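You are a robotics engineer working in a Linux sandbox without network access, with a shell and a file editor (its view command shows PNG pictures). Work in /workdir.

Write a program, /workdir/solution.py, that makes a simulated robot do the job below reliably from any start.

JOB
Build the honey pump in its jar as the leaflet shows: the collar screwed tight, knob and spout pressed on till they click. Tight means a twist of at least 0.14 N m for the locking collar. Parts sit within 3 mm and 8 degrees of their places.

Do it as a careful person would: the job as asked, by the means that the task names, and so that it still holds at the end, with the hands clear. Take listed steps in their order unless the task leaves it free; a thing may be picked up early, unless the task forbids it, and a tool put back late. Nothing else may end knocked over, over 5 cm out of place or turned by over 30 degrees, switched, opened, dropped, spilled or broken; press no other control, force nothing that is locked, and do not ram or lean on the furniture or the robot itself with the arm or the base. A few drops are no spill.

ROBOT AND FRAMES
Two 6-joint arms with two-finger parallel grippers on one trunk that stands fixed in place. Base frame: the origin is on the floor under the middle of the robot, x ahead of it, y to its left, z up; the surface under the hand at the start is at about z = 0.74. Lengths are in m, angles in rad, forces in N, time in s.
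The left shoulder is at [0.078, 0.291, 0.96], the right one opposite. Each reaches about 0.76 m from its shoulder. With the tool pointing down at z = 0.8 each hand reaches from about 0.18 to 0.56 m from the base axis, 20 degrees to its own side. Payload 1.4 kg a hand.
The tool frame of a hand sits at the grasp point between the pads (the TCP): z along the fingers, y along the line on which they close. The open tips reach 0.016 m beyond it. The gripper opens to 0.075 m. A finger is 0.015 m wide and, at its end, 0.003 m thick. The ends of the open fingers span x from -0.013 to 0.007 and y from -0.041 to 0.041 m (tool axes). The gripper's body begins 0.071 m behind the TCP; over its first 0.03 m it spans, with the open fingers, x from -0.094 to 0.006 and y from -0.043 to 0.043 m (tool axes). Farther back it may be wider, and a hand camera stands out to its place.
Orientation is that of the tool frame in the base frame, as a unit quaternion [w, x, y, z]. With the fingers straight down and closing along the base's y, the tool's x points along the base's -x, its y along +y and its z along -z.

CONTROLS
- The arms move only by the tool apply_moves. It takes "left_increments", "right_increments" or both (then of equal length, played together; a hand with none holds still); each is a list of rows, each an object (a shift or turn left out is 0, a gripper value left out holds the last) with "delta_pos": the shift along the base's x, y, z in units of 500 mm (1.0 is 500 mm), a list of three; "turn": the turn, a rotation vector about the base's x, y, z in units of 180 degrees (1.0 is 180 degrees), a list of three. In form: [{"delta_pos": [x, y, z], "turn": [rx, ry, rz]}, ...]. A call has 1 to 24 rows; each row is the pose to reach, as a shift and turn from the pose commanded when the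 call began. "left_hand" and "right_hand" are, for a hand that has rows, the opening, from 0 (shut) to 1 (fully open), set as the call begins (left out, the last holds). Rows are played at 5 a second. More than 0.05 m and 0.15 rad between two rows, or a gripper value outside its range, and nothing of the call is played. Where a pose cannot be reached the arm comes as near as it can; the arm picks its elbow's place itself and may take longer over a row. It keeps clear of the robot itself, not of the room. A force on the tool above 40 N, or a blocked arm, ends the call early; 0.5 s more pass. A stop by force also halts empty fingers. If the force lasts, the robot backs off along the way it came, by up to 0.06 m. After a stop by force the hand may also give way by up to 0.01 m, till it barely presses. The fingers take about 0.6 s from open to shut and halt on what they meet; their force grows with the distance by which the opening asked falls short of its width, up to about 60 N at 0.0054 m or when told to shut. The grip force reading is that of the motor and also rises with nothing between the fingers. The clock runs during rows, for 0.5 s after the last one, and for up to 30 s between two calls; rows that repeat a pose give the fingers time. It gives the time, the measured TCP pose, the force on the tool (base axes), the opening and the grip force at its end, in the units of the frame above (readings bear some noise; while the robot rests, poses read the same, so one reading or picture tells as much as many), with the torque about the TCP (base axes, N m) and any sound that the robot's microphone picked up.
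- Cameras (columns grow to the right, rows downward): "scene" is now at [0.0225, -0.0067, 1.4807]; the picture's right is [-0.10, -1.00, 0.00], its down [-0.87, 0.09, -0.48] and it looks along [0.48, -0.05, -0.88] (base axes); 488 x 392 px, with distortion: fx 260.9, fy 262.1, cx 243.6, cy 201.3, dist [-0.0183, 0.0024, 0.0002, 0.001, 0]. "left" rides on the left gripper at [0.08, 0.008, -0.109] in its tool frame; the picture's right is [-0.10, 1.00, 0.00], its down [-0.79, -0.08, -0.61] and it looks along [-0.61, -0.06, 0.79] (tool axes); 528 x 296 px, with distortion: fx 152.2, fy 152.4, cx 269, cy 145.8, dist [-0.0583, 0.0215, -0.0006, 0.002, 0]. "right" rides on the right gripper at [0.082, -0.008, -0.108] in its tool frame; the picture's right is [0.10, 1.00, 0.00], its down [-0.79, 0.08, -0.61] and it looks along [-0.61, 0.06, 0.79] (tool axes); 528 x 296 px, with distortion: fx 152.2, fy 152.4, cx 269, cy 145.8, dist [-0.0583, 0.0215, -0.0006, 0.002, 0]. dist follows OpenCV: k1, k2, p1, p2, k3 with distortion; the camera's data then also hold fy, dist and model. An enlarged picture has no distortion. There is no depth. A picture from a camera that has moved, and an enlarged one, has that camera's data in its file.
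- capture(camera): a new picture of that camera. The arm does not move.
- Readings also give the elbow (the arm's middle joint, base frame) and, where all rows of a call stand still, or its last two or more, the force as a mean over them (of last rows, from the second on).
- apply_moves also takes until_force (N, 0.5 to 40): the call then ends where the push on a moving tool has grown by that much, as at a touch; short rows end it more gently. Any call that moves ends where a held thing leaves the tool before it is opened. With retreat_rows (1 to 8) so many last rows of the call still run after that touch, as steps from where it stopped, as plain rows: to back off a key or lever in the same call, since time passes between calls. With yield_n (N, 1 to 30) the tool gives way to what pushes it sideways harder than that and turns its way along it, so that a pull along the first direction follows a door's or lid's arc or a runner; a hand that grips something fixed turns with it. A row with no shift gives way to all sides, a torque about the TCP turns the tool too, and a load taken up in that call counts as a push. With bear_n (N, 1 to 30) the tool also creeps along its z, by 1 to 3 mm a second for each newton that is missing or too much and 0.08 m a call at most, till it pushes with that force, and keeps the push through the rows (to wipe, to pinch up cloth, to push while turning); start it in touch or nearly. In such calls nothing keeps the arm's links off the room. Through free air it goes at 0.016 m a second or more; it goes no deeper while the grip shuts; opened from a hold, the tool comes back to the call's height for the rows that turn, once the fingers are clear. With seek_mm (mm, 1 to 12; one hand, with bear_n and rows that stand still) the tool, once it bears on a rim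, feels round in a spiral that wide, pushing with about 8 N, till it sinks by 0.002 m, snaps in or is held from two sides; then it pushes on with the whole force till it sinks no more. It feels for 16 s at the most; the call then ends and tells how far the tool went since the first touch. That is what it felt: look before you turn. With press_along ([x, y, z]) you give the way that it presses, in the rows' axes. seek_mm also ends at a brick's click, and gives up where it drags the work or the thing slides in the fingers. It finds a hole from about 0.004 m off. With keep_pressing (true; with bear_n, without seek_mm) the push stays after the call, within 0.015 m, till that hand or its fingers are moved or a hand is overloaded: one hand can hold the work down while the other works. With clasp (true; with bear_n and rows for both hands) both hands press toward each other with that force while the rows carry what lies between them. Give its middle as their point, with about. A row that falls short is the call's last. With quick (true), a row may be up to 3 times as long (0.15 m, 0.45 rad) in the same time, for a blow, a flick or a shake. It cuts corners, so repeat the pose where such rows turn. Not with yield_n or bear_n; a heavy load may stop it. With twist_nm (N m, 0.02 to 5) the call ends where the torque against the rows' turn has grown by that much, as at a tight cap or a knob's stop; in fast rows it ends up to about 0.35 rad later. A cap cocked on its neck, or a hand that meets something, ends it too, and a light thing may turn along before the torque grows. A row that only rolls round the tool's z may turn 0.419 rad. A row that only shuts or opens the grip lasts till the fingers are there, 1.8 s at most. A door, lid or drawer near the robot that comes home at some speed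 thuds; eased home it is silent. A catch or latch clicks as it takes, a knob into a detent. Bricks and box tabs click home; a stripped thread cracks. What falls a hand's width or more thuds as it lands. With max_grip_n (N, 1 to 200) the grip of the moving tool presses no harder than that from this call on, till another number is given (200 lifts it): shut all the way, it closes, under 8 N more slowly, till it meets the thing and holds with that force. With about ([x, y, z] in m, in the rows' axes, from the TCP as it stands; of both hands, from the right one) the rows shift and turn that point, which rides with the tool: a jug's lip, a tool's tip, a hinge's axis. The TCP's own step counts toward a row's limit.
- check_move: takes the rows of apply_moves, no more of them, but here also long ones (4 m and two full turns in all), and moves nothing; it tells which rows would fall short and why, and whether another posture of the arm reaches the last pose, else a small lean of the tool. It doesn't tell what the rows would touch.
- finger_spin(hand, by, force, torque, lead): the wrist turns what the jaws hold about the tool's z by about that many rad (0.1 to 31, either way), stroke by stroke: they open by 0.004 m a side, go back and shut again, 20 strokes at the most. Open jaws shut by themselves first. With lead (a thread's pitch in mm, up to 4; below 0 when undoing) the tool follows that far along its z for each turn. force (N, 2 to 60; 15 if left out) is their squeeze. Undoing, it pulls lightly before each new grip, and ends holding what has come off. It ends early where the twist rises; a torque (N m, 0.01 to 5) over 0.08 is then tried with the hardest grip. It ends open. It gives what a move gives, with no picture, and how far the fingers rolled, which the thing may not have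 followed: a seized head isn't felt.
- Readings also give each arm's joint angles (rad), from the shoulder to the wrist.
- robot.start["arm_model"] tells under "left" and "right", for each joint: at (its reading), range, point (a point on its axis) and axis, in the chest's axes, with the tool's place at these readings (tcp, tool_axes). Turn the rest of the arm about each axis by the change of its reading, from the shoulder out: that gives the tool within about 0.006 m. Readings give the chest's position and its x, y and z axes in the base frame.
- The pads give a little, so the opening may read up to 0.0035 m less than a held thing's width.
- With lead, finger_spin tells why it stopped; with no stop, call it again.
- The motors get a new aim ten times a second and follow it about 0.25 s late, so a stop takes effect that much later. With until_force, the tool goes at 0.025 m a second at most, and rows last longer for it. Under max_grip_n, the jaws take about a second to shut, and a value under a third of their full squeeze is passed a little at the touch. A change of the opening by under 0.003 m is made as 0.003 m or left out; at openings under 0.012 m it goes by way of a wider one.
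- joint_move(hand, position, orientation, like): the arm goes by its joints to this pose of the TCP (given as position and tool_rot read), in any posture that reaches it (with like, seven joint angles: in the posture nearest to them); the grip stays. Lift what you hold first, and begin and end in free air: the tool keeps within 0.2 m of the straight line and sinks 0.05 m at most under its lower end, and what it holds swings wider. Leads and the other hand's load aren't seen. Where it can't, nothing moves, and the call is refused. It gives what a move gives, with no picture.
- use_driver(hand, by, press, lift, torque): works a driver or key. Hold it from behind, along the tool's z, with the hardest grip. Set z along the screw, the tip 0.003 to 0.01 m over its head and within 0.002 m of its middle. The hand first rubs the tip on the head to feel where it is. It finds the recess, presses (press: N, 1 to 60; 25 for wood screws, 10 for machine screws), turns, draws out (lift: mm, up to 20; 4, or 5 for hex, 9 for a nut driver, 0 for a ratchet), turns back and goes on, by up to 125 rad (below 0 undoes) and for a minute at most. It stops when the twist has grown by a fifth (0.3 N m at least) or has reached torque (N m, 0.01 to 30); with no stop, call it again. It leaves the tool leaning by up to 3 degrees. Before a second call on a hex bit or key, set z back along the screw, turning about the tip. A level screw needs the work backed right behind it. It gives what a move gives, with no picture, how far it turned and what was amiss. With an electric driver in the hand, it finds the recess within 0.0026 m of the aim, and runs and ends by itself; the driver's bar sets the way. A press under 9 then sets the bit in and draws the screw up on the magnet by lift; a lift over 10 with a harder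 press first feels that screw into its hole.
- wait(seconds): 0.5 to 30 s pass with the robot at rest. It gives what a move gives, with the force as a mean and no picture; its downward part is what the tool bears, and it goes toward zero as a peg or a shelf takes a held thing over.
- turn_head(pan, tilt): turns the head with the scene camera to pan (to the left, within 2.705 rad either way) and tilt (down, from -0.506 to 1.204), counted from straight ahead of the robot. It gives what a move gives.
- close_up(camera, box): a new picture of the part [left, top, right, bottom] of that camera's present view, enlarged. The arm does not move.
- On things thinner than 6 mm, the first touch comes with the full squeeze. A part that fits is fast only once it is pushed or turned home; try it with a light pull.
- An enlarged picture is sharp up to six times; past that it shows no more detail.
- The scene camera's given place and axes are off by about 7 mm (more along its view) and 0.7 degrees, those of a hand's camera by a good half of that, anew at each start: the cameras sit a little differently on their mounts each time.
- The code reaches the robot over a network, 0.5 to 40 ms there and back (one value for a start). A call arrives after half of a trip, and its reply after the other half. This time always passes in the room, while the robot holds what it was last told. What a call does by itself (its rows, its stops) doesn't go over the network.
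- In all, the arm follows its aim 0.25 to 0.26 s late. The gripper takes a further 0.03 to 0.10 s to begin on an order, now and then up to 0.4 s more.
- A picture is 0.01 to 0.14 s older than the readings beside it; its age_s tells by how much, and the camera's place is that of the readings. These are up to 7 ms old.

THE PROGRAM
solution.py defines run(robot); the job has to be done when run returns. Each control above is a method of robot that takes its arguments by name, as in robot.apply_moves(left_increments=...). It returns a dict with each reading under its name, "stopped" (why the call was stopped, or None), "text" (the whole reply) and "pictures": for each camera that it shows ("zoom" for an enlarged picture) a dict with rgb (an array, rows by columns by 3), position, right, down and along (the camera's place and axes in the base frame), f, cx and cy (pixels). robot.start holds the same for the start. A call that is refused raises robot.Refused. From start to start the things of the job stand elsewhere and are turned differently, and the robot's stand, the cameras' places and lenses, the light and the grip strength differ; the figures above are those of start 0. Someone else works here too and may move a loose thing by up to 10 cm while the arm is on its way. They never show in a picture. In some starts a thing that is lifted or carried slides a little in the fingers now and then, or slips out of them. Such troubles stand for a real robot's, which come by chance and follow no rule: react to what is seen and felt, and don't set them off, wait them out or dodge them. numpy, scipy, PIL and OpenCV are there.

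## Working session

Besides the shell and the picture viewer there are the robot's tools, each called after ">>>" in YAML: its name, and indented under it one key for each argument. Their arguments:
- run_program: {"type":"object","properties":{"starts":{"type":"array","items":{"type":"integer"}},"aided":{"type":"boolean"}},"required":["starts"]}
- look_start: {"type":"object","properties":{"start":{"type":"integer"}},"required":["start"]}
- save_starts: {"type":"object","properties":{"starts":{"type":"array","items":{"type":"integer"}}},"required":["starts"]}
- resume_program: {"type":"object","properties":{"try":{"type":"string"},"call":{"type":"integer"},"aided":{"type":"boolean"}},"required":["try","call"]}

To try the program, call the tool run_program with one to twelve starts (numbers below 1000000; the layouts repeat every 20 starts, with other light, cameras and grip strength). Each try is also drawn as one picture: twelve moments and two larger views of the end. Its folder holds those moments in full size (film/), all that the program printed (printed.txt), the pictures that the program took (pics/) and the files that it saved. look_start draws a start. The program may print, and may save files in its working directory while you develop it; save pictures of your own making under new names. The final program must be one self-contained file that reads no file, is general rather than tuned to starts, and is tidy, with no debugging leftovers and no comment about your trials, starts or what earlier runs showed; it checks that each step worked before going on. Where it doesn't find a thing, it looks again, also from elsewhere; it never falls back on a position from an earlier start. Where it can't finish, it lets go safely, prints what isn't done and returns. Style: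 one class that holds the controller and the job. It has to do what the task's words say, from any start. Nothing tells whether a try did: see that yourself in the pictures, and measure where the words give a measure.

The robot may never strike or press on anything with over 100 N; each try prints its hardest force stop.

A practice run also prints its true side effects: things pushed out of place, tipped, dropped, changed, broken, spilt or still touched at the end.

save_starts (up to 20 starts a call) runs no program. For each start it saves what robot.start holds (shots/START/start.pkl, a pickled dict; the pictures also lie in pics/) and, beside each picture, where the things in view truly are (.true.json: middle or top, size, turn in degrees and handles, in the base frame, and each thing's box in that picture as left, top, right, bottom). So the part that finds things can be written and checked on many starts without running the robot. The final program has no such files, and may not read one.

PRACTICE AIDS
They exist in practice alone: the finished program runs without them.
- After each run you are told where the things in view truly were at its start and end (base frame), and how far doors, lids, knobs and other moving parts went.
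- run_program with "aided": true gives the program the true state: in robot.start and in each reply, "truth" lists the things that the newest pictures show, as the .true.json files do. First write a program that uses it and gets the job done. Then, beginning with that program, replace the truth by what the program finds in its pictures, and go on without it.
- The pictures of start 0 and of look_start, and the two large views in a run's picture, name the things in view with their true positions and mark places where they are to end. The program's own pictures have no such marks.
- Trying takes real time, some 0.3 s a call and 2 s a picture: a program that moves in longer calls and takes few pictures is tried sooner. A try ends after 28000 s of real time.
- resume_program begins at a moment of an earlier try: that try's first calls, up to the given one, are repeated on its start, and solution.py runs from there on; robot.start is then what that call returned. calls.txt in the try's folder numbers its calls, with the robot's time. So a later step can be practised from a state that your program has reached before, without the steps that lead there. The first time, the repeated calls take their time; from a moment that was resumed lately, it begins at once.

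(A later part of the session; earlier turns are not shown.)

```bash
cd /workdir; cat src/l_job.py; cat dev/job.py; cat dev/dummy.py
```

```text
    # ---- the job

    def set_seats(self):
        """For each part: the gates that it passes, how deep it may be let go, and the height at which it rests."""
        kit, jar = self.kit, Record(name="jar", chain=())

        def gate(host, point, height, within):
            return Record(host=host, point=np.multiply(point, MM), height=height * MM, within=within * MM)

        def seat(height, depths, *gates, clicks=False, shades=None, play=((0.8, 0.8, 3), 2.5)):
            return Record(height=height * MM, depths=np.multiply(depths, MM), gates=gates, clicks=clicks, shades=shades,
                          play=(np.multiply(play[0], MM), np.multiply(play[1], DEG)))
        barrel, outlet, rod = (kit.body, (*BARREL, 112)), (kit.body, (*OUTLET, 103.7)), (kit.plunger, (0, 0, 85))
        kit.body.seat = seat(4.3, [16], gate(jar, (0, 0, JAR_TOP), 0, 6), gate(jar, (0, 0, 18), 0, 1.5),
                             play=((0.6, 0.6, 0.05), (0.05, 0.05, 1)))
        kit.first_ball.seat = seat(20, [-4, -8], gate(*barrel, -8, 2.5), shades=(3, 13.8))
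        kit.second_ball.seat = seat(20, [-4, -8], gate(*outlet, -8, 2), shades=(3, 10.7))
        kit.spring.seat = seat(28, [30, 22, 15], gate(*barrel, 0, 0.6), shades=(10.6, 13.8))
        kit.plunger.seat = seat(83, [35, 25], gate(*barrel, 0, 0.4))
        kit.lid.seat = seat(90.3, [26, 20, 14], gate(kit.body, (0, 7, 165), 0, 3), gate(kit.body, (0, 0, 112), 0, 0.6))
        kit.collar.seat = seat(100.2, [14, 10], gate(*rod, 23, 1), gate(*barrel, 0, 0.6))
        kit.ring.seat = seat(120.4, [25, 18, 12], gate(*rod, 0, 0.8))
        kit.knob.seat = seat(158, [11], gate(*rod, 0, 0.6), clicks=True)
        kit.spout.seat = seat(108.4, [17], gate(*outlet, -16, 0.8), clicks=True)

    def holding(self, arm):
        """The grip as it now is."""
        return Record(tools=inverse(arm.part.chain[1].pose)[None], widths=np.array([arm.width]))

    def holder(self, part):
        return next((arm for arm in self.arms if arm.part is part), None)

    def set_down(self, arm, spots, costs=0.0, limit=np.inf):
        """Sets the held part down at the best of some spots, if that costs less than a limit."""
        part = arm.part
        frames = spots[:, None] @ part.symmetries
        costs = self.hold_costs(arm, frames, self.holding(arm), self.standing(part))[..., 0].T + costs
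        if costs.min(initial=np.inf) >= limit:
            return False
        tool = frames[np.unravel_index(costs.T.argmin(), costs.T.shape)] @ inverse(part.chain[1].pose)
        self.travel(arm, pose(LIFT * Z) @ tool)
        self.glide(arm, pose(8 * MM * Z) @ tool)
        self.glide(arm, pose(-1 * MM * Z) @ tool, 0.06)
        self.let_go(arm)
        return True

    def bring(self, part):
        """Gets a part into a hand that can put it on its seat; gives the arm, the part's turn and its depth."""
        for _ in range(5):
            if not self.holder(part):
                self.locate(part)
                plan = self.plan_pick(part)
                if plan.risk + plan.cost > 30 and self.drag(part):
                    continue
                self.lift(self.pick(part, plan))
                part.tried.pop()
            arm = self.holder(part)
            self.measure(arm, carry(self.held_pose(arm), part.shape.middle), part.shape.reach + 25 * MM)
            costs = self.seat_costs(arm, part, self.holding(arm))[..., 0]
            if costs.min() > 20 and self.set_down(arm, *self.detours(part, self.direct_costs(part))[:2], costs.min()):
                continue
            if np.isfinite(costs.min()):
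                depth, turn = np.unravel_index(costs.argmin(), costs.shape)
                return arm, part.symmetries[turn], part.seat.depths[depth]
        raise RuntimeError(f"no grip was found with which the {part.name} goes in")

    def peer(self, part):
        """Looks down a tube for a part: the metal that it shades is as bright as the tube's rim while it is bare."""
        gate, rest = part.seat.gates[0], self.rest_pose(part)
        mouth, (inner, outer) = carry(placed(gate.host.chain), gate.point), part.seat.shades
        for arm in self.view_closely(mouth, (0.17, 0.2, 0.24), lambda sights: -40 * sights[:, 2, 2],
                                     squints=steps(-40, 40, 20) * DEG):
            view = self.look(arm, mouth, 30 * MM)[1]
            shaded = carry(rest, hoop(inner, 0) * MM)
            shaded = shaded[~hidden(placed(view.chain)[:3, 3], shaded, view.things, start=50 * MM)]
            self.shown = view, shaded, mouth + hoop(outer, 0) * MM
            if len(shaded):
                return colours(view, shaded).mean() < 0.32 * colours(view, self.shown[2]).mean()
        return False

    def seated(self, part, hands=()):
        """Whether the cameras show a part on its seat; one that is yet to click may stand a little proud."""
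        rest = self.rest_pose(part)
        if part.seat.shades:
            part.chain = ()
            return self.peer(part)
        hands = hands or self.view_closely(carry(rest, part.shape.middle).clip((-1, -1, 0.1)), (0.2, 0.25, 0.3),
                                           lambda sights: -np.abs(sights[:, 2, 2] + 0.6))
        if not self.watch(part, rest, hands):
            return False
        proud = 2 * (part.seat.clicks and not self.clicked)
        off = twist(rest, placed(part.chain)) / np.r_[np.array([3, 3, 3 + proud]) * MM, np.array([6, 6, 5]) * DEG]
        return np.abs(off[:5 if part.round else 6]).max() < 1

    def leave(self, arm, helpers=()):
        """Leaves the held part on its seat, pressed if it clicks, and sees that it is there."""
        part = arm.part
        if part.seat.clicks:
            self.press(arm)
        self.let_go(arm)
        if not self.seated(part, [arm, *helpers]):
            raise RuntimeError(f"the {part.name} is not home")

    def install(self, part):
        """Puts a part on its seat; if it doesn't click by the grip that brought it, it is gripped anew."""
        elsewhere = not part.offered or self.holder(part) or (part.chain and not on_pump(placed(part.chain)))
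        if elsewhere or not self.seated(part):
            arm, turn, depth = self.bring(part)
            self.clicked, part.offered = False, True
            self.leave(arm, self.put(arm, turn, depth))
        if part.seat.clicks and not self.clicked:
            self.leave(self.pick(part, self.plan_pick(part)))
            if not self.clicked:
                raise RuntimeError(f"the {part.name} has not clicked")
        part.done = True

    def twist_test(self, arm, stroke):
        """The twist that the collar stands in a short turn, beyond what that turn takes with open fingers."""
        twists = []
        for opening in COLLAR_WIDTH + RELEASE, 0:
            self.drive(arm, stroke[:1])
            self.set_fingers(arm, opening, 25)
            self.drive(arm, stroke[1:2], 0.2)
            twists.append(self.reply[arm.name + "_ft_torque"][2])
        self.set_fingers(arm, COLLAR_WIDTH + RELEASE)
        return twists[1] - twists[0]

    def turn_collar(self, arm, stroke):
        """One stroke and the way back with open fingers; tells whether the collar went along to its end."""
        self.grasp(arm, COLLAR_WIDTH, 22)
        arm.push = 4.0
        free = self.drive(arm, stroke[::2], 0.9, twist_nm=0.3)
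        arm.push = 0.0
        self.set_fingers(arm, COLLAR_WIDTH + RELEASE)
        reached = length(stroke - arm.angles).argmin()
        self.drive(arm, [*stroke[reached:0:-2], stroke[0]])
        return free

    def tighten(self, collar):
        """Screws the collar down till it is tight."""
        arm, grips = self.plan_strokes()
        self.set_fingers(arm, COLLAR_WIDTH + RELEASE)
        home = pose(np.r_[self.rest_pose(collar)[:2, 3], COLLAR_HOME])
        self.travel(arm, home @ grips[0] @ pose(-APPROACH * Z))
        self.look(arm, home[:3, 3], 50 * MM)
        self.close_in(arm, home @ grips[0])
        stroke = np.array([motor_angles(arm, home @ grip) for grip in grips])
        for _ in range(400 // len(stroke)):
            if not self.turn_collar(arm, stroke) and self.twist_test(arm, stroke) > TIGHT:
                break
        else:
            raise RuntimeError("the collar does not come tight")
        self.back_off(arm, COLLAR_WIDTH + RELEASE)
        collar.seat.height = COLLAR_HOME
        if not self.seated(collar):
            raise RuntimeError("the collar is tight, but not down on the lid")

    def stand_down(self):
        """Clears the hands from the work; what they hold is set down on the board."""
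        for arm in self.arms:
            arm.push = 0.0
            with contextlib.suppress(*self.troubles):
                if arm.part:
                    self.lift(arm)
                    self.set_down(arm, self.free_spots(arm.part, arm.part.rests))
                elif self.gaps(arm, arm.angles[None], self.standing())[0] < 10 * MM:
                    self.back_off(arm, arm.width + RELEASE)
        for arm in self.arms:
            with contextlib.suppress(*self.troubles):
                self.park(arm)

    def persist(self, step, *arguments):
        """Tries a step till it works; tells whether it did."""
        for _ in range(ATTEMPTS):
            try:
                step(*arguments)
                return True
            except self.troubles as trouble:
                print(f"Trouble: {trouble}.")
                self.stand_down()
        return False

    def build(self):
        tasks = [("find the kit", self.find_kit), ("find the parts", self.find_parts)]
        for part in self.parts:
            tasks.append((f"fit the {part.name}", self.install, part))
            if part is self.kit.collar:
                tasks.append(("tighten the collar", self.tighten, part))
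        while tasks and self.persist(*tasks[0][1:]):
            tasks.pop(0)
        self.stand_down()
        print("Not done: " + ", ".join(task[0] for task in tasks) if tasks else "The pump is built.")


def run(robot):
    HoneyPump(robot).build()
"""dev harness: logs the methods, saves overlays and states"""
import sys; sys.path.insert(0,'/workdir/dev')
from kit import *
import kit
SHOTS=[]; LOG=[None]
def truth_err(J,part):
    T=truth_of(J.layout); n=part.name.split()[-1]
    if n not in T or n=='ball' or 'jar' not in T or not part.chain: return ''
    o=np.array(T['jar']['centre'])*(1,1,0)+(0,0,.754); F=placed(part.chain)
    tilt=angle_between(F[:3,2],Z)/DEG; tt=T[n].get('tilt',0)
    if n in('ring','spring'): tilt=min(tilt,180-tilt); tt=min(tt,180-tt)
    return '%.1f/%.0f'%(length(carry(F,part.shape.middle)+o-T[n]['centre'])/MM,tilt-tt)
def layout_of(): return int(os.getcwd().split('start')[-1].split('_')[0])%20
class Slim(pickle.Pickler):
    def persistent_id(s,o): return 'T' if isinstance(o,np.ndarray) and o.dtype==np.float32 and o.ndim==3 and o.shape[2]==3 and o.shape[0]>200 else None
class Fat(pickle.Unpickler):
    def persistent_load(s,pid): return None
def load(path):
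    J,n=Fat(open('/workdir/runs/'+path+'.pkl','rb')).load(); T={}
    for p in J.parts:
        for v in p.views:
            if v.tensor is None:
                if id(v.rgb) not in T: T[id(v.rgb)]=make_view(dict(rgb=v.rgb,f=1,cx=0,cy=0,position=Z,right=X,down=Y,along=Z)).tensor
                v.tensor=T[id(v.rgb)]
    return J,n
def save_state(J,name):
    r,t=J.robot,J.troubles; J.robot=J.troubles=J.shown=None
    with open(name+'.pkl','wb') as f: Slim(f).dump((J,r.n))
    J.robot,J.troubles=r,t; P(f'== state {name} at call {r.n}')
def desc(t): return 'tilt %.0f head %.0f'%(angle_between(t[:3,2],-Z)/DEG,np.arctan2(t[1,2],t[0,2])/DEG)
def P(*a): print(*a,flush=True,file=LOG[0] or sys.stdout)
def where(part):
    if not part.chain: return 'nowhere'
    F=placed(part.chain); return f"{(F[:3,3]/MM).round(1)} {(rotvec(F[:3,:3])/DEG).round(1) if not part.round else (F[:3,2]).round(2)}"
class Job(HoneyPump):
    verbose=1
    def tag(s): return f'[{s.robot.n}]'
    def shot(s,views,text,names=None):
        for k,v in enumerate(views):
            im=draw(v,1,rad=.55,text=f'{s.robot.n} {text}' if not k else '',names=names)
            views[k]=v; SHOTS.append(cv2.resize(im,(round(im.shape[1]*296/im.shape[0]),296)))
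        os.makedirs('s',exist_ok=True); cv2.imwrite(f's/{s.robot.n:04d}.jpg',np.hstack(SHOTS),[1,90]); SHOTS.clear()
    def take(s,reply):
        super().take(reply)
        extra=[l[:170] for l in reply['text'].split('\n') if not l.startswith(('time_s','left_','right_','chest','head pan','left joints','right joints','stops so far'))]
        if extra: P(s.tag(),'!!',extra,[a.angles.round(2) for a in s.arms] if 'reach' in reply['text'] else '')
    def persist(s,step,*a):
        name=step.__name__+('_'+a[0].name.replace(' ','_') if a else ''); s.finished=getattr(s,'finished',[])
        if name in s.finished: return True
        def logged(*a):
            try: step(*a)
            except Exception as e:
                tb=traceback.extract_tb(e.__traceback__)
                P(s.tag(),'TROUBLE',name,repr(e)[:200],' < '.join(f.name for f in tb[::-1] if f.filename.endswith('core.py')))
                if not isinstance(e,RuntimeError): P(traceback.format_exc())
                s.trouble_count=getattr(s,'trouble_count',0)+1
                if s.trouble_count>s.most_troubles: raise KeyError('too many troubles')
                raise
        ok=super().persist(logged,*a)
        P(s.tag(),'DONE' if ok else 'FAILED',name,'t=%.0f'%s.robot.now)
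        if ok:
            s.finished.append(name)
            if name!='find_kit': save_state(s,name.replace('install_',''))
        return ok
    def survey(s,gaze,views):
        V=super().survey(gaze,views)
        P(s.tag(),'survey',' | '.join(f'{p.name[:4]} {p.score:.2f} {truth_err(s,p)}' for p in s.parts if not p.done and len(p.chain)<2))
        mont([draw(v,1,rad=.6) for v in V[-8:]],f'survey{s.robot.n}.png',4,1); return V
    def confirm(s,arm,part,afresh=False):
        was=placed(part.chain); r=super().confirm(arm,part,afresh)
        if on_pump(was): return r
        P(s.tag(),'confirm',part.name,arm.name,'%.2f'%part.score,'agree %.2f'%agreement(showing(part.views[-1:],part,*(part.chain or (node(was),))),part.name)[0],truth_err(s,part),mm(twist(was,placed(part.chain))) if r else 'GONE')
        s.shot(showing(part.views[-1:],part,*(part.chain or (node(was),))),f'{part.name} {part.score:.2f}'); return r
    def plan_pick(s,part):
        t=time.process_time(); r=super().plan_pick(part); P(s.tag(),'plan',part.name,r.arm.name,np.round([r.cost,r.risk],2),'w %.1f'%(r.width/MM),desc(placed(part.chain)@r.grip@r.skew),'SKEW'*bool(r.skew[2,2]<.999),'at',where(part),'%.0fs'%(time.process_time()-t)); return r
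    def plan_drag(s,part):
        t=time.process_time(); r=super().plan_drag(part); P(s.tag(),'plan_drag',r and (r[0].name,desc(r[1]),(r[2]/MM).round()),'%.0fs'%(time.process_time()-t)); return r
    def set_down(s,arm,*a):
        part=arm.part; r=super().set_down(arm,*a); P(s.tag(),'set_down',r,where(part),a[2:]); return r
    def put(s,arm,turn,depth):
        P(s.tag(),'put',arm.part.name,arm.name,desc(s.tool_over(arm,arm.part.seat.gates[0],turn,0)),depth/MM,'cost %.1f'%s.seat_costs(arm,arm.part,s.holding(arm)).min())
        h=super().put(arm,turn,depth); P(s.tag(),'  in, offset',(s.offset(arm,arm.part.seat.gates[-1],turn)/MM).round(1),'helpers',len(h)); return h
    def line_up(s,arm,tool,direction,within,point=(0,0,0)):
        e=lambda: ((carry(arm.tool.pose,point)-carry(tool,point))/MM).round(1)
        n=s.robot.n; m0=e()
        try: super().line_up(arm,tool,direction,within,point)
        finally:
            if s.verbose and s.robot.n>n: P(s.tag(),'  line_up',s.robot.n-n,m0,'->',e())
    def watch(s,part,frame,hands):
        r=super().watch(part,frame,hands); V=s.shown
        P(s.tag(),'watch',part.name,'%.2f'%part.score,where(part),np.round([agreement([v],part.name)[0] for v in V],2)); s.shot(V,'watch '+part.name); return r
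    def peer(s,part):
        s.shown=None; r=super().peer(part)
        if s.shown:
            v,a,b=s.shown; B=colours(v,b).mean(1); A=colours(v,a).mean(1) if len(a) else np.zeros(1)
            P(s.tag(),'peer',part.name,r,'n',len(a),'spot %.0f rim %.0f/%.0f ratio %.2f'%(A.mean(),B.mean(),np.median(B),A.mean()/B.mean()),'eye',(placed(v.chain)[:3,3]/MM).round())
            s.shot([v],'peer '+part.name,names=['x']); pickle.dump((slim(v),a,b),open(f'peer{s.robot.n}_{part.name[:2]}_{int(part.offered)}.pk','wb'))
        else: P(s.tag(),'peer',part.name,'NO POSTURE')
        return r
    def install(s,part):
        if part.seat.shades and not part.offered and s.references: s.peer(part)
        super().install(part)
    def twist_test(s,arm,stroke):
        t=super().twist_test(arm,stroke); P(s.tag(),'twist_test %.2f'%t); return t
    def turn_collar(s,arm,stroke):
        v,s.verbose=s.verbose,0
        try: r=super().turn_collar(arm,stroke)
        finally: s.verbose=v
        P(s.tag(),'  stroke',arm.name,len(stroke),r); return r
    def glide(s,arm,tool,*a,**k):
        r=super().glide(arm,tool,*a,**k)
        if s.verbose>1 or not r or arm.push: P(s.tag(),'  glide',arm.push,((arm.tool.pose-tool)[:3,3]/MM).round(1),'F',s.reply[arm.name+'_wrist_force'],s.reply[arm.name+'_ft_torque'])
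        return r
    def grasp(s,arm,width,force):
        try: super().grasp(arm,width,force)
        finally:
            if s.verbose: P(s.tag(),'  grasp %.1f -> %.1f  %.0fN'%(width/MM,arm.width/MM,s.reply[arm.name+'_grasp_force']))
    def measure(s,arm,around,radius,helpers=(),hosts=()):
        held=arm.part.chain[1]; was=held.pose; F0=s.held_pose(arm); H=[placed(h.chain) for h in hosts]; V=super().measure(arm,around,radius,helpers,hosts)
        d=held.pose@inverse(was); F=s.held_pose(arm)
        P(s.tag(),'measure',arm.part.name,'slip',mm(twist(np.eye(4),d)),'at',(F[:3,3]/MM).round(1),(F[:2,2]/DEG).round(1),'agree',np.round([agreement([v],arm.part.name)[0] for v in V],2),*[f'host {where(h)}' for h in hosts if h.chain])
        s.shot(V,'measure '+arm.part.name); return V
def resume(robot,path):
    spy=Spy(robot); J,spy.n=load(path); J.robot=spy; J.troubles=RuntimeError,ValueError,robot.Refused
    refresh(J); J.reply=robot.start; return spy,J
def refresh(J):
    for p,q in zip(J.parts,kit_parts()):
        for k,v in vars(q).items():
            if k not in('chain','views','done','guesses','offered','tried') or not hasattr(p,k): setattr(p,k,v)
    J.set_seats(); J.trouble_count=0
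def offline(path):
    J,n=load(path); J.robot=Record(n=n); refresh(J); return J
def near(J,arm,q,w=None,within=.06):
    f=true_links(arm,q); w=arm.width if w is None else w
    for it in J.standing():
        it=Record(**{**vars(it),'margin':0})
        r=[min(clearance(f[6]@pose(s*w/2*Y),FINGER_BEADS[s],[it],.1) for s in(-1,1)),clearance(f[6],PALM_BEADS,[it],.1)]+[clearance(f[k],b,[it],.1) for k,b in LIMB_BEADS.items()]
        if min(r)<within: print('   ',it.name,(np.array(r)/MM).round())
def play(robot,state=None,references=False,most=6,verbose=1):
    t0=time.time(); LOG[0]=open('log.txt','w')
    if state: spy,J=resume(robot,state)
    else: spy=Spy(robot); J=Job(spy); J.layout=layout_of()
    J.references,J.most_troubles,J.verbose=references,most,verbose
    try: J.build()
    except Exception as e: P(traceback.format_exc()); print('CRASH',repr(e))
    print('real %.0f cpu %.0f'%(time.time()-t0,time.process_time()))
"""kinematic dummy: planning and routing without a simulator"""
import sys; sys.path.insert(0,'/workdir/dev')
from job import *
import job
class Fake:
    Refused=KeyError; n=0; now=0
class Dummy(Job):
    def __init__(s,layout):
        f=Fake(); f.start=pickle.load(open(f'/workdir/shots/{layout}/start.pkl','rb')); s.layout=layout
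        super().__init__(f); s.most_troubles=1; s.references=False; s.verbose=0; s.rows=0; s.target=None
        s.real=pickle.load(open(f'/workdir/dev/poses{layout}.pkl','rb')); s.strokes=0
    def find_kit(s):
        T=truth_of(s.layout); o=np.array(T['jar']['centre'])*(1,1,0)+(0,0,.754); s.set_kit(pose(o))
        for a in s.arms:
            a.mount.pose=a.mount.prior; s.jump(a,a.rest)
        s.scene.chain=(node(inverse(pose(o))@told_camera(s.scene.lens)),)
    def jump(s,arm,q): arm.aim=arm.wanted=arm.angles=q; s.renew(arm)
    def trim(s,*a): pass
    def send(s,arm,aims,**o):
        s.rows+=len(aims); s.robot.n+=1+len(aims)//24; s.robot.now+=len(aims)*.2+.5
        if len(aims): arm.aim=aims[-1]
        arm.angles=arm.wanted
        if arm.name+'_hand' in o: arm.width=max(o[arm.name+'_hand']*FULL_OPENING,s.target or 0)
        s.renew(arm); return True
    def grasp(s,arm,width,force): s.target=width; HoneyPump.grasp(s,arm,width,force); s.target=None
    def survey(s,gaze,views):
        s.look_over(gaze)
        for p in s.parts:
            if not p.done and not p.chain: p.chain=(node(s.real[p.name]),)
        return []
    def scene_views(s): return []
    def look(s,*a): return [None,None]
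    def confirm(s,arm,part,afresh=False): return True
    def measure(s,*a,**k): return []
    def watch(s,part,frame,hands): part.chain=(node(frame),); P('   watch',part.name,[h.name for h in hands]); return True
    def peer(s,part):
        gate=part.seat.gates[0]; mouth=carry(placed(gate.host.chain),gate.point)
        h=s.view_closely(mouth,(0.17,0.2,0.24),lambda sights:-40*sights[:,2,2],squints=steps(-40,40,20)*DEG)
        P('   peer',[(a.name,(placed(a.chain)[:3,3]-mouth).round(3)) for a in h]); return bool(h)
    def press(s,arm):
        q=arm.wanted; f=links(q); arm.push=33
        while np.abs(yielding(arm,q)).max()>MOST_YIELD: arm.push-=1
        P('   press lever %.0f most push %.0f'%(length((f[6]-f[3])[:2,3])/MM,arm.push),q.round(2)); arm.push=0; s.clicked=True
    def glide(s,*a,**k): return HoneyPump.glide(s,*a,**k)
    def turn_collar(s,arm,stroke):
        HoneyPump.turn_collar(s,arm,stroke); s.strokes+=len(stroke)*5
        if s.strokes>1080: P('   strokes of',len(stroke),arm.name); return False
        return True
    def twist_test(s,*a): return 1
    def find_route(s,arm,goal,strays=0):
        t=time.process_time(); r=super().find_route(arm,goal,strays); t=time.process_time()-t
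        if strays or t>2: P('   route',strays,r is not None,'%.1fs'%t)
        return r
    def drive(s,arm,route,*a,**k):
        lw=leeway(np.array(route)).min()
        if lw<0: P('   LEEWAY %.2f'%lw,[f.name for f in traceback.extract_stack()[-6:-1]])
        return super().drive(arm,route,*a,**k)
job.save_state=lambda *a: None
if __name__=='__main__':
    for L in map(int,sys.argv[1:]):
        LOG[0]=open(f'/tmp/dummy{L}.txt','w'); t=time.time(); J=Dummy(L)
        try: J.build()
        except Exception: P(traceback.format_exc())
        print(L,'real %.0f sim %.0f'%(time.time()-t,J.robot.now),flush=True)
```

```bash
cd /workdir; cat src/d_vision.py src/d_wfind.py
```

```text
# ---------------------------------------------------------------- seeing
# A node is a pose that a fit may change; a thing is a shape at the end of a chain of nodes.

def node(frame, shift=None, turn=None):
    """A pose, with its uncertainty along and about its own axes (none: it is held fixed)."""
    made = Record(pose=frame.copy(), prior=frame.copy(), weight=None)
    if shift is not None:
        made.weight = np.diag(1 / np.r_[np.ones(3) * shift, np.ones(3) * turn] ** 2)
    return made


def placed(chain):
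    frame = np.eye(4)
    for link in chain:
        frame = frame @ link.pose
    return frame


def thing(name, form, *chain, margin=0.0):
    return Record(name=name, shape=form, chain=chain, margin=margin)


def told_camera(picture):
    axes = np.c_[picture["right"], picture["down"], picture["along"]]
    return pose(picture["position"], Rotation.from_matrix(axes).as_matrix())


def zoom_box(lens, point, radius):
    """The box of a camera's picture that holds a ball, which is given in the camera's frame."""
    size = np.array(lens["rgb"].shape[1::-1])
    depth = max(point[2], 0.05)
    slope = np.clip(point[:2] / depth, -1.8, 1.8)
    bulge = np.polyval([lens["dist"][1], lens["dist"][0], 1], slope @ slope) if "dist" in lens else 1
    half = size * np.clip(lens["f"] * radius * length(point) / depth ** 2 / size[1], 1 / 12, 1 / 2)
    middle = np.clip(lens["f"] * bulge * slope + (lens["cx"], lens["cy"]), half, size - half)
    return np.r_[middle - half, middle + half].round().astype(int).tolist()


def make_view(picture):
    rgb = np.ascontiguousarray(picture["rgb"])
    focal = np.array([picture["f"], picture.get("fy", picture["f"])])
    centre = np.array([picture["cx"], picture["cy"]]) - 0.5
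    if picture.get("dist") is not None:
        lens = np.array([[focal[0], 0, centre[0]], [0, focal[1], centre[1]], [0, 0, 1]])
        maps = cv2.initUndistortRectifyMap(lens, np.array(picture["dist"], float), None, lens,
                                           rgb.shape[1::-1], cv2.CV_32FC1)
        rgb = cv2.remap(rgb, *maps, cv2.INTER_CUBIC, borderMode=cv2.BORDER_REPLICATE)
    smooth = cv2.GaussianBlur(rgb.astype(np.float32), (0, 0), 0.6)
    across, down = (cv2.Scharr(smooth, -1, *way, scale=1 / 32) for way in ((1, 0), (0, 1)))
    tensor = np.dstack([(across * across).mean(2), (across * down).mean(2), (down * down).mean(2)])
    tensor /= (cv2.GaussianBlur(smooth.mean(2), (0, 0), 1.5)[..., None] + 25) / 150
    grain = np.sqrt(np.percentile(tensor[..., 0] + tensor[..., 2], 30))
    told = told_camera(picture)
    return Record(rgb=rgb, focal=focal, centre=centre, size=np.array(rgb.shape[1::-1]), tensor=tensor,
                  faint=max(1.5, 2.5 * grain), told=told, chain=(node(told),), things=[])


def project(view, points):
    """Pixels of points that are given in the camera's own frame."""
    return points[..., :2] / np.maximum(points[..., 2:], 1e-4) * view.focal + view.centre


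def span(planes, eye, rays, margin):
    """Where rays from the eye enter and leave a convex solid, in parts of their length."""
    rate = rays @ planes[:, :3].T
    cut = -(planes[:, :3] @ eye + planes[:, 3] + margin) / np.where(np.abs(rate) < 1e-12, 1e-12, rate)
    return np.where(rate < -1e-12, cut, -np.inf).max(1), np.where(rate < -1e-12, np.inf, cut).min(1)


def hidden(eye, points, things, margin=0.3 * MM, start=0.0):
    """Which points the things hide from the eye; the first stretch of each ray may be left out."""
    blocked = np.zeros(len(points), bool)
    for other in (other for other in things if other.shape.opaque):
        back = inverse(placed(other.chain))
        origin = carry(back, eye)
        rays = carry(back, points) - origin
        lengths = (rays * rays).sum(1)
        for piece in other.shape.solids:
            way = piece.middle - origin
            near = np.flatnonzero(~blocked & (way @ way - (rays @ way) ** 2 / lengths < piece.reach ** 2))
            if len(near):
                enter, leave = span(piece.planes, origin, rays[near], margin)
                enter, leave = np.maximum(enter, start / np.sqrt(lengths[near])), np.minimum(leave, 1)
                hit = enter < leave
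                for hole in piece.holes:
                    first, last = span(hole, origin, rays[near], -margin)
                    hit &= (first > enter) | (last < leave)
                blocked[near[hit]] = True
    return blocked


def contour(form, eye):
    """The points and tangents of a shape's outline, seen from a point in its own frame."""
    points, tangents, radii = form.edges[:, :3], form.edges[:, 3:6], form.edges[:, 6:]
    toward = eye - points
    toward -= tangents * (toward * tangents).sum(1, keepdims=True)
    lean = np.minimum(radii / length(toward)[:, None], 1)
    toward = unit(toward)
    middle = points + radii * lean * toward
    aside = radii * np.sqrt(1 - lean ** 2) * np.cross(tangents, toward)
    round_ones = radii[:, 0] > 0
    return np.vstack([middle + aside, (middle - aside)[round_ones]]), np.vstack([tangents, tangents[round_ones]])


def outline(view, item, others):
    """The visible outline of a thing: points in the world, their pixels and normals."""
    camera, frame = placed(view.chain), placed(item.chain)
    points, tangents = contour(item.shape, carry(inverse(frame), camera[:3, 3]))
    points, tangents = carry(frame, points), tangents @ frame[:3, :3].T @ camera[:3, :3]
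    local = carry(inverse(camera), points)
    pixels = project(view, local)
    along = tangents[:, :2] - local[:, :2] * tangents[:, 2:] / np.maximum(local[:, 2:], 1e-4)
    keep = np.flatnonzero((local[:, 2] > 0.02) & (pixels > 3).all(1) & (pixels < view.size - 4).all(1)
                          & (length(along) > 0.25))
    keep = keep[~hidden(camera[:3, 3], points[keep], others, start=50 * MM)]
    return points[keep], pixels[keep], unit(along[keep, ::-1] * (1, -1))


def edge_marks(view, pixels, normals, reach):
    """Along each normal: the places (pixels) and worths (0 to 1) of the picture's edges."""
    steps = np.arange(-reach - 1, reach + 2, dtype=np.float32)
    grid = (pixels[:, None] + steps[:, None] * normals[:, None]).astype(np.float32)
    side = (normals[:, None, ::-1] * (1.3, -1.3)).astype(np.float32)
    tensor = sum(cv2.remap(view.tensor, grid + k * side, None, cv2.INTER_LINEAR) for k in (-1, 0, 1)) / 3
    nx, ny = normals[:, :1], normals[:, 1:]
    power = np.maximum(tensor[..., 0] * nx * nx + 2 * tensor[..., 1] * nx * ny + tensor[..., 2] * ny * ny, 0)
    aligned = power / (tensor[..., 0] + tensor[..., 2] + 1e-6)
    level = np.sqrt(power)
    before, here, after = level[:, :-2], level[:, 1:-1], level[:, 2:]
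    worth = np.clip(1 - view.faint / (here + 1e-6), 0, 1) * np.clip(4 * aligned[:, 1:-1] - 2.6, 0, 1)
    worth *= (here >= before) & (here > after)
    places = steps[1:-1] + np.clip((before - after) / (2 * (before - 2 * here + after) - 1e-6), -0.5, 0.5)
    best = np.argsort(-worth / (1 + np.abs(places) / reach), axis=1)[:, :6]
    return np.take_along_axis(places, best, 1), np.take_along_axis(worth, best, 1)


def gather(views, free, slack, names):
    """For every outline point: how the free nodes move it, and the edges that lie near it."""
    rows = []
    for view in views:
        camera = placed(view.chain)
        for item in view.things:
            moved = [(link, chain[:k + 1], sign) for chain, sign in ((item.chain, 1), (view.chain, -1))
                     for k, link in enumerate(chain) if id(link) in free
                     and not any(link is other for other in (view.chain if sign > 0 else item.chain))]
            if not moved or not len(item.shape.edges) or (names and item.name not in names):
                continue
            points, pixels, normals = outline(view, item, view.things)
            if len(points) < 4:
                continue
            local = carry(inverse(camera), points)
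            scaled = normals * view.focal / local[:, 2:]
            pull = np.c_[scaled, -(scaled * local[:, :2]).sum(1) / local[:, 2]] @ camera[:3, :3].T
            slopes = np.zeros((len(points), 6 * len(free)))
            for link, chain, sign in moved:
                frame = placed(chain)
                way = sign * pull @ frame[:3, :3]
                column = 6 * free[id(link)]
                slopes[:, column:column + 6] = np.c_[way, np.cross(carry(inverse(frame), points), way)]
            spread = np.clip(slack * view.focal[0] / local[:, 2], 0.8, 14)
            places, worths = edge_marks(view, pixels, normals, int(2 * spread.max()) + 3)
            rows.append((slopes, places, worths, spread, np.full(len(points), min(1, 60 / len(points)) ** 0.5)))
    return [np.concatenate(column) for column in zip(*rows)]


def fit(views, nodes, slacks=(2 * MM, 0.7 * MM, 0), names=None, hold=None):
    """Moves the nodes till the outlines lie on the pictures' edges; gives the information matrix."""
    free = {id(link): k for k, link in enumerate(nodes)}
    prior = np.zeros((6 * len(nodes),) * 2)
    for k, link in enumerate(nodes):
        prior[6 * k:6 * k + 6, 6 * k:6 * k + 6] = link.weight
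    information = prior
    for slack in slacks:
        found = gather(views, free, slack, names)
        if not found:
            break
        slopes, places, worths, spread, share = found
        home = np.concatenate([twist(link.pose, link.prior) for link in nodes])
        step = np.zeros(len(home))
        for narrowing in (1, 1, 0.8, 0.8, 0.6, 0.6, 0.5, 0.5):
            width = np.maximum(spread * narrowing, 0.8)
            belief = worths * np.exp(-0.5 * ((places - (slopes @ step)[:, None]) / width[:, None]) ** 2)
            total = belief.sum(1)
            weights = share * total / (total + 0.15) / (1.5 * width) ** 2
            information = prior + (slopes.T * weights) @ slopes
            aim = (belief * places).sum(1) / (total + 1e-9)
            step = np.linalg.solve(information, prior @ home + slopes.T @ (weights * aim))
        for k, link in enumerate(nodes):
            link.pose = twisted(link.pose, step[6 * k:6 * k + 6])
        if hold:
            hold()
    return information - prior


def agreement(views, name, tolerance=1.2):
    """The part of a thing's visible outline that lies on edges, and the number of its points."""
    hits = []
    for view in views:
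        for item in view.things:
            if item.name == name:
                _, pixels, normals = outline(view, item, view.things)
                if len(pixels):
                    places, worths = edge_marks(view, pixels, normals, 3)
                    hits.append((np.minimum(2 * worths, 1) * np.exp(-0.5 * (places / tolerance) ** 2)).max(1))
    hits = np.concatenate(hits + [[]])
    return (hits.mean() if len(hits) else 0.0), len(hits)


def edge_distances(view, ignored=False):
    """For each of eight directions, every pixel's distance to the nearest edge that faces it."""
    xx, xy, yy = np.moveaxis(view.tensor, 2, 0)
    level, facing = np.sqrt(xx + yy), 0.5 * np.arctan2(2 * xy, xx - yy)
    columns, rows = np.meshgrid(*[np.arange(n, dtype=np.float32) for n in view.size])
    ridge = (level > 1.8 * view.faint) > ignored
    for sign in (-1, 1):
        ridge &= level >= cv2.remap(level, columns + sign * np.cos(facing), rows + sign * np.sin(facing),
                                    cv2.INTER_LINEAR)
    return np.array([cv2.distanceTransform((~ridge | (np.cos(2 * facing - k * np.pi / 4) < 0.77)).astype(np.uint8),
                                           cv2.DIST_L2, 3) for k in range(8)])


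def look_up(maps, pixels, normals):
    """The values of eight maps, one for each direction, at outline pixels (0 outside of the picture)."""
    bins = np.round(np.arctan2(normals[..., 1], normals[..., 0]) * (8 / np.pi)).astype(int) % 8
    size = maps.shape[:0:-1]
    spots = np.clip(pixels + 0.5, -1, size).astype(int)
    inside = (spots.min(-1) > 0) & (spots[..., 0] < size[0]) & (spots[..., 1] < size[1])
    return inside * maps[bins, inside * spots[..., 1], inside * spots[..., 0]]


def try_motions(view, motions, tolerance, names=None, most=120):
    """Scores motions of the named things, given in the world, by how their outlines meet edges."""
    found = [outline(view, item, view.things) for item in view.things
             if len(item.shape.edges) and (not names or item.name in names)]
    found = [[column[thinned(len(column), most)] for column in columns] for columns in found]
    points, _, normals = map(np.concatenate, zip(*found))
    motions = inverse(placed(view.chain)) @ motions
    local = points @ motions[:, :3, :3].transpose(0, 2, 1) + motions[:, None, :3, 3]
    closeness = 1 / (1 + (edge_distances(view) / tolerance) ** 2)
    return look_up(closeness, project(view, local), normals).sum(1) / (len(points) + 1)


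def clearance(frames, balls, things, enough=30 * MM):
    """For each frame: the least gap between the beads that it carries and the things."""
    points = carry(frames, balls[:, :3]).reshape(-1, 3)
    gaps = np.full(len(points), enough)
    for item in things:
        frame, radii = placed(item.chain), np.resize(balls[:, 3] + item.margin, len(points))
        extent, near = carry(frame, item.shape.corners), np.arange(len(points))
        for k in 2, 1, 0:
            beyond = np.abs(points[near, k] - (extent[:, k].min() + extent[:, k].max()) / 2) - np.ptp(extent[:, k]) / 2
            near = near[beyond < radii[near] + enough]
        local = carry(inverse(frame), points[near])
        for piece in item.shape.solids:
            close = length(local - piece.middle) < piece.reach + radii[near] + enough
            spots, chosen = np.c_[local[close], np.ones(close.sum())], near[close]
            gap = (spots @ piece.planes.T).max(1)
            for hole in piece.holes:
                gap = np.maximum(gap, -(spots @ hole.T).max(1))
            gaps[chosen] = np.minimum(gaps[chosen], gap - radii[chosen])
    return gaps.reshape(frames.shape[:-2] + (len(balls),)).min(-1)


def colours(view, points):
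    """The picture's colours at points in the world (black outside of it)."""
    pixels = project(view, carry(inverse(placed(view.chain)), points.reshape(-1, 3))).astype(np.float32)
    return cv2.remap(view.rgb, pixels.reshape(len(points), -1, 2), None, cv2.INTER_LINEAR).reshape(points.shape)


def board_guesses(view):
    """Poses of the kit, in the frame of the view, at which the board covers the most blue."""
    cell, height = 5 * MM, TABLE_HEIGHT + BOARD_THICK * MM
    xs, ys = steps(-0.1, 1.1, cell), steps(-0.8, 0.8, cell)
    red, green, blue = colours(view, grid(xs, ys, [height]).reshape(len(xs), len(ys), 3)).astype(np.float32).T
    bluish = (((blue - red) > 0.12 * (red + green + blue + 30)) & (blue > green)).T.astype(np.float32) - 0.25
    offsets = grid(steps(-0.34, 0.34, cell), steps(-0.34, 0.34, cell), [0])
    found = []
    for yaw in steps(-45, 45, 3) * DEG:
        x, y, _ = (offsets @ rot(yaw * Z)).T / MM
        inside = (x > BOARD_X[0]) & (x < BOARD_X[1]) & (y > BOARD_Y[0]) & (y < BOARD_Y[1])
        cover = cv2.filter2D(bluish, -1, inside.reshape(137, 137).astype(np.float32) / inside.sum())
        row, column = np.unravel_index(cover.argmax(), cover.shape)
        found.append((cover.max(), pose((xs[row], ys[column], height), rot(yaw * Z))))
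    return [frame for cover, frame in sorted(found, key=lambda item: -item[0])[:3] if cover > 0.1]


def lock_on(views, link, motions, slack):
    """Places a camera's node from afar: tries its motions, and refines the best few by the kit's edges."""
    start, best = link.pose, (-1.0, link.pose)
    scores = sum(try_motions(view, start @ inverse(start @ motions), 2.5, LANDMARKS) for view in views)
    for k in np.argsort(-scores)[:4]:
        link.pose = start @ motions[k]
        fit(views, [link], slack * np.array([1, 0.6, 0.35, 0.2, 0]), LANDMARKS)
        best = max(best, (kit_agreement(views), link.pose), key=lambda item: item[0])
    link.pose = best[1]
    return best[0]


def kit_agreement(views):
    shares, counts = np.transpose([agreement(views, name) for name in LANDMARKS])
    return shares @ np.minimum(counts, 60) / max(np.minimum(counts, 60).sum(), 100)


# ---------------------------------------------------------------- finding loose parts

SEARCH_AREA = grid(steps(-230, 230, 5), steps(-340, 330, 5), [0]) * MM
SEARCH_AREA = SEARCH_AREA[clearance(pose(SEARCH_AREA), beads([Z], 8), [thing("room", KEEP_OUT)]) > 0]


def ground(points):
    """The height of the board or the table under points."""
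    x, y = points[..., 0] / MM, points[..., 1] / MM
    return -BOARD_THICK * MM * ((np.abs(x - np.mean(BOARD_X)) > np.ptp(BOARD_X) / 2 - 2) | (np.abs(y) > BOARD_Y[1] - 2))


def on_pump(frame):
    """Whether a part in this pose is in the jar or over it."""
    return (np.abs(frame[:2, 3]) < (44 * MM, 70 * MM)).all()


def headroom(form, frames):
    """How far a shape in these poses is above the board, and how far above the table beside it."""
    points = np.vstack([form.edges[form.edges[:, 6] == 0, :3], form.corners])
    points = carry(frames.astype(np.float32), points[thinned(len(points), 173)]).astype(np.float32)
    floor = ground(points)
    return np.array([np.where(side, points[..., 2] - floor, 1).min(-1) for side in (floor == 0, floor < 0)])


def leveller(part, frames):
    """The turns that bring a part from these poses to the nearest way in which it lies on a flat top."""
    up = frames[..., 2, :3]
    if part.round:
        nearest = part.ups[np.abs(np.arccos(up[..., 2:].clip(-1, 1)) - np.arccos(part.ups[:, 2])).argmin(-1)]
        nearest = nearest * Z + unit(up * (1, 1, 0)) * nearest[..., :1]
    else:
        nearest = part.ups[(up @ part.ups.T).argmax(-1)]
    return pose(part.shape.middle, swing(up, nearest)) @ pose(-part.shape.middle)


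def steadiness(part, frames):
    """1 for poses in which a part lies flat or leans across the board's edge, 0 for those in which it can't rest."""
    room = np.abs(headroom(part.shape, frames))
    lean = length(rotvec(leveller(part, frames)[..., :3, :3]))
    return 1 / (1 + np.minimum(room.max(0) / (3 * MM), lean / (5 * DEG) + room.min(0) / (3 * MM)) ** 2)


def lay_flat(part, frames):
    frames = frames @ inverse(leveller(part, frames))
    frames[..., 2, 3] -= headroom(part.shape, frames).min(0)
    return frames


def sketches(form, count=40):
    """A shape's visible outline, thinned out, from each of many sides."""
    if not hasattr(form, "sides"):
        height, turn = np.linspace(-0.995, 0.995, 200), 2.39996 * np.arange(200)
        form.sides = np.c_[np.sqrt(1 - height ** 2)[:, None] * np.c_[np.cos(turn), np.sin(turn)], height]
        form.sketches = []
        for eye in form.middle + 0.45 * form.sides:
            points, tangents = contour(form, eye)
            seen = np.flatnonzero(~hidden(eye, points, [thing("", form)]))
            form.sketches.append(np.c_[points, tangents][seen[np.linspace(0, len(seen) - 1, count).astype(int)]])
        form.sketches = np.array(form.sketches, np.float32)
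    return form.sides, form.sketches


def tints(view):
    """Where the picture is red, where yellow and where neither of these nor green."""
    red, green, blue = np.moveaxis(cv2.GaussianBlur(view.rgb, (0, 0), 1).astype(np.float32) + 8, 2, 0)
    masks = {"red": (red > 1.9 * green) & (red > 1.9 * blue), "yellow": (green > 1.6 * blue) & (red > 0.9 * green)}
    masks["plain"] = ~(masks["red"] | masks["yellow"] | (green > 1.15 * np.maximum(red, blue)))
    masks["red"] |= (cv2.dilate(np.uint8(masks["red"]), np.ones((25, 25))) > 0) & (red + green + blue < 150)
    return masks


def clues(view):
    """What a view shows beyond the things that are known: its other edges, and which pixels those things cover."""
    back = inverse(placed(view.chain))
    covered, explained = np.zeros((2, *view.size[::-1]), np.uint8)
    scale = view.focal[0] * MM / length(back[:3, 3])
    for item in view.things:
        _, pixels, normals = outline(view, item, view.things)
        for pixel, along in zip(pixels, normals[:, ::-1] * (3.5, -3.5) * scale):
            cv2.line(explained, *np.int32([pixel - along, pixel + along]).tolist(), 1, 3)
        for piece in item.shape.solids if item.name not in ("board", "table", "room") else ():
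            corners = carry(back @ placed(item.chain), piece.corners)
            hull = cv2.convexHull(np.int32(project(view, corners[corners[:, 2] > 0.03]).clip(-3000, 3000)))
            if hull is not None and (piece.reach > 12 * MM or item.name != "stands"):
                for mask in [covered] if item.name == "jar" else [covered, explained]:
                    cv2.fillConvexPoly(mask, hull, 1)
    return Record(view=view, back=back, scale=scale, distances=edge_distances(view, explained > 0), tints=tints(view),
                  covered=cv2.erode(covered, np.ones((3, 3))) > 0)


def evidence(clue, tint, tolerance):
    """Eight maps of how much an outline pixel speaks for a part of this tint."""
    blur = max(tolerance * clue.scale, 1.0)
    close = 1 / (1 + (clue.distances / np.float32(blur)) ** 2)
    tinted = cv2.dilate(np.uint8(clue.tints[tint]), np.ones((2 * int(blur) + 3,) * 2)) > 0
    worth = np.where(tinted, close - 0.5 * close.mean(0) + (-0.2 if tint == "plain" else 0.1), -0.25)
    return worth * ~clue.covered


def weigh(form, frames, clue, maps):
    """How much a view speaks for each of these poses of a shape."""
    frames = (clue.back @ frames).astype(np.float32)
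    middles = carry(frames, form.middle)
    off = np.abs(project(clue.view, middles) - clue.view.size / 2) - clue.view.size / 2
    seen = np.flatnonzero(off.max(1) < form.reach / MM * clue.scale / 2)
    sides, library = sketches(form)
    sketch = library[(-(middles[seen, None] @ frames[seen, :3, :3])[:, 0] @ sides.T).argmax(1)]
    turned = frames[seen, :3, :3].swapaxes(1, 2)
    local, tangents = sketch[..., :3] @ turned + frames[seen, None, :3, 3], sketch[..., 3:] @ turned
    along = tangents[..., :2] - local[..., :2] * (tangents[..., 2:] / local[..., 2:])
    scores = np.zeros(len(frames))
    scores[seen] = look_up(maps, project(clue.view, local), along[..., ::-1] * np.float32((1, -1))).mean(1)
    return scores


def busy_places(found, tint, area):
    """The places on the board and around it at which nearly all views show something of this tint."""
    places = area + np.outer(ground(area) + 10 * MM, Z)
    votes = np.zeros((2, len(places)))
    for clue in found:
        size = 2 * int(12 * clue.scale) + 1
        marks = (clue.distances.min(0) < 1) & (cv2.dilate(np.uint8(clue.tints[tint]), np.ones((3, 3))) > 0)
        busy = cv2.blur(np.float32(marks), (size, size)) * size > 0.8
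        states = np.broadcast_to(np.where(clue.covered, 0, 2 - busy), (8,) + busy.shape)
        state = look_up(states, project(clue.view, carry(clue.back, places)), places)
        votes += state == 1, state == 2
    return places[votes[0] > 3 * votes[1]]


def likely_poses(part, found, chance, area=SEARCH_AREA):
    """A few poses of a part that the views speak for, bred from random ones on the ground."""
    places, form, count = busy_places(found, part.tint, area), part.shape, part.tries
    if not len(places):
        return []
    places = chance.choice(places, count) + chance.normal(0, 3 * MM, (count, 3))
    at_edge = np.ptp(ground(places[:, None] + hoop(form.reach, 0, count=8)), axis=1) > 0
    leans = chance.normal(0, 0.35, (count, 3)) * np.outer(chance.random(count) < 0.05 + 0.5 * at_edge, (1, 1, 0))
    frames = (pose(places, rot(leans)) @ spin(Z, chance.uniform(0, 2 * np.pi, count))
              @ pose(rotation=swing(chance.choice(part.ups, count), Z))
              @ chance.choice(part.symmetries, count) @ pose(-form.middle))
    frames[:, 2, 3] -= headroom(form, frames).min(0)
    for tolerance in 3 + form.reach / 0.025, 4, 3.2, 2.5, 2, 1.5, 1.2:
        scores = sum(weigh(form, frames, clue, evidence(clue, part.tint, tolerance)) for clue in found)
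        order = np.argsort(-scores)[:2000]
        frames = frames[order]
        frames = frames[np.argsort(-scores[order] * (tolerance + steadiness(part, frames)))]
        kinds = np.c_[carry(frames, form.middle)[:, :2] / 0.01, frames[:, :3, 2] / 0.4, frames[:, :3, 1] / 0.4]
        kinds = kinds[:, :5 if part.round else 8].round()
        best = frames[np.sort(np.unique(kinds, axis=0, return_index=True)[1])[:int(12 * tolerance ** 2)]]
        spread = 0.5 * tolerance * MM * np.array([1, 1, 1] + [2 / form.reach] * 2 + [(2 + 9 * part.round) / form.reach])
        changes = chance.normal(0, spread * chance.uniform(0.3, 1.5, (4000, 1)))
        frames = twisted(np.resize(best, (4000, 4, 4)) @ pose(form.middle), changes) @ pose(-form.middle)
        frames[:2000] = lay_flat(part, frames[:2000])
        frames[2000:3600, 2, 3] -= headroom(form, frames[2000:3600]).min(0)
        frames[-len(best):] = best
    return best[:4]


def fit_part(part, link, views, slacks=(1.5 * MM, 0.8 * MM, 0)):
    """Fits a loose part to the views; one that lies nearly flat is taken to lie flat."""
    def hold():
        if "ball" in part.name:
            link.pose = pose(link.pose[:3, 3])
        flat = lay_flat(part, link.pose)
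        if length(twist(flat, link.pose) / np.repeat([4 * MM, 0.2 * MM / part.shape.reach + 6 * DEG], 3)) < 1:
            link.pose = flat
    return fit(views, [link], slacks, [part.name], hold)


def showing(views, part, *chain):
    """The same views, with a part taken to be at the end of this chain, or with none, left out."""
    added = [thing(part.name, part.shape, *chain)] if chain else []
    return [Record(**{**vars(view), "things": [item for item in view.things if item.name != part.name] + added})
            for view in views]


def knob_likeness(view, frame):
    """How well red fills the knob's outline and ends there; seen from below, it has to show its dark hole."""
    camera, corners = placed(view.chain), carry(frame, SHAPES["knob"].corners)
    middle = carry(frame, SHAPES["knob"].middle)
    rim = corners[cv2.convexHull(np.float32(project(view, carry(inverse(camera), corners))), returnPoints=False)[:, 0]]
    rim = rim[~hidden(camera[:3, 3], rim, view.things, start=50 * MM)]
    if not len(rim):
        return 0.0
    red, green, _ = np.moveaxis(colours(view, middle + np.multiply.outer((0.88, 1.12), rim - middle)), 2, 0)
    inside, outside = red > 1.5 * green
    hole, face = colours(view, carry(frame, np.array([hoop(2.5, 0), hoop(12, 0)]) * MM))[..., 0].mean(1)
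    holeless = unit(camera[:3, 3] - middle) @ frame[:3, 2] < -0.3 and hole > 0.75 * face
    return (inside & ~outside).mean() * (0.2 if holeless else 1)


def support(part, frame, clue):
    """How much a view speaks for a pose of a part."""
    score = weigh(part.shape, frame[None], clue, evidence(clue, part.tint, 1.2))[0]
    return score * knob_likeness(clue.view, frame) ** 2 if part.name == "knob" and score > 0 else score


def best_fit(part, frames, found):
    """The best fitting node for a part from these poses on, and how much views from several places speak for it."""
    best = 0.0, None
    if part.name == "knob" and len(frames):
        frames = [*frames, lay_flat(part, pose(carry(frames[0], part.shape.middle)))]
    for frame in frames:
        link = node(frame, 3 * MM, 5 * DEG)
        fit_part(part, link, showing([clue.view for clue in found], part, link))
        places = {}
        for clue in found:
            places.setdefault(id(clue.view.chain[0]), []).append(support(part, link.pose, clue))
        scores = np.sort([max(each, key=abs) for each in places.values()])
        score = (scores.sum() - 0.5 * scores[-1]) * (0.6 + 0.4 * steadiness(part, link.pose))
        best = max(best, (score, link), key=lambda item: item[0])
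    return best
```

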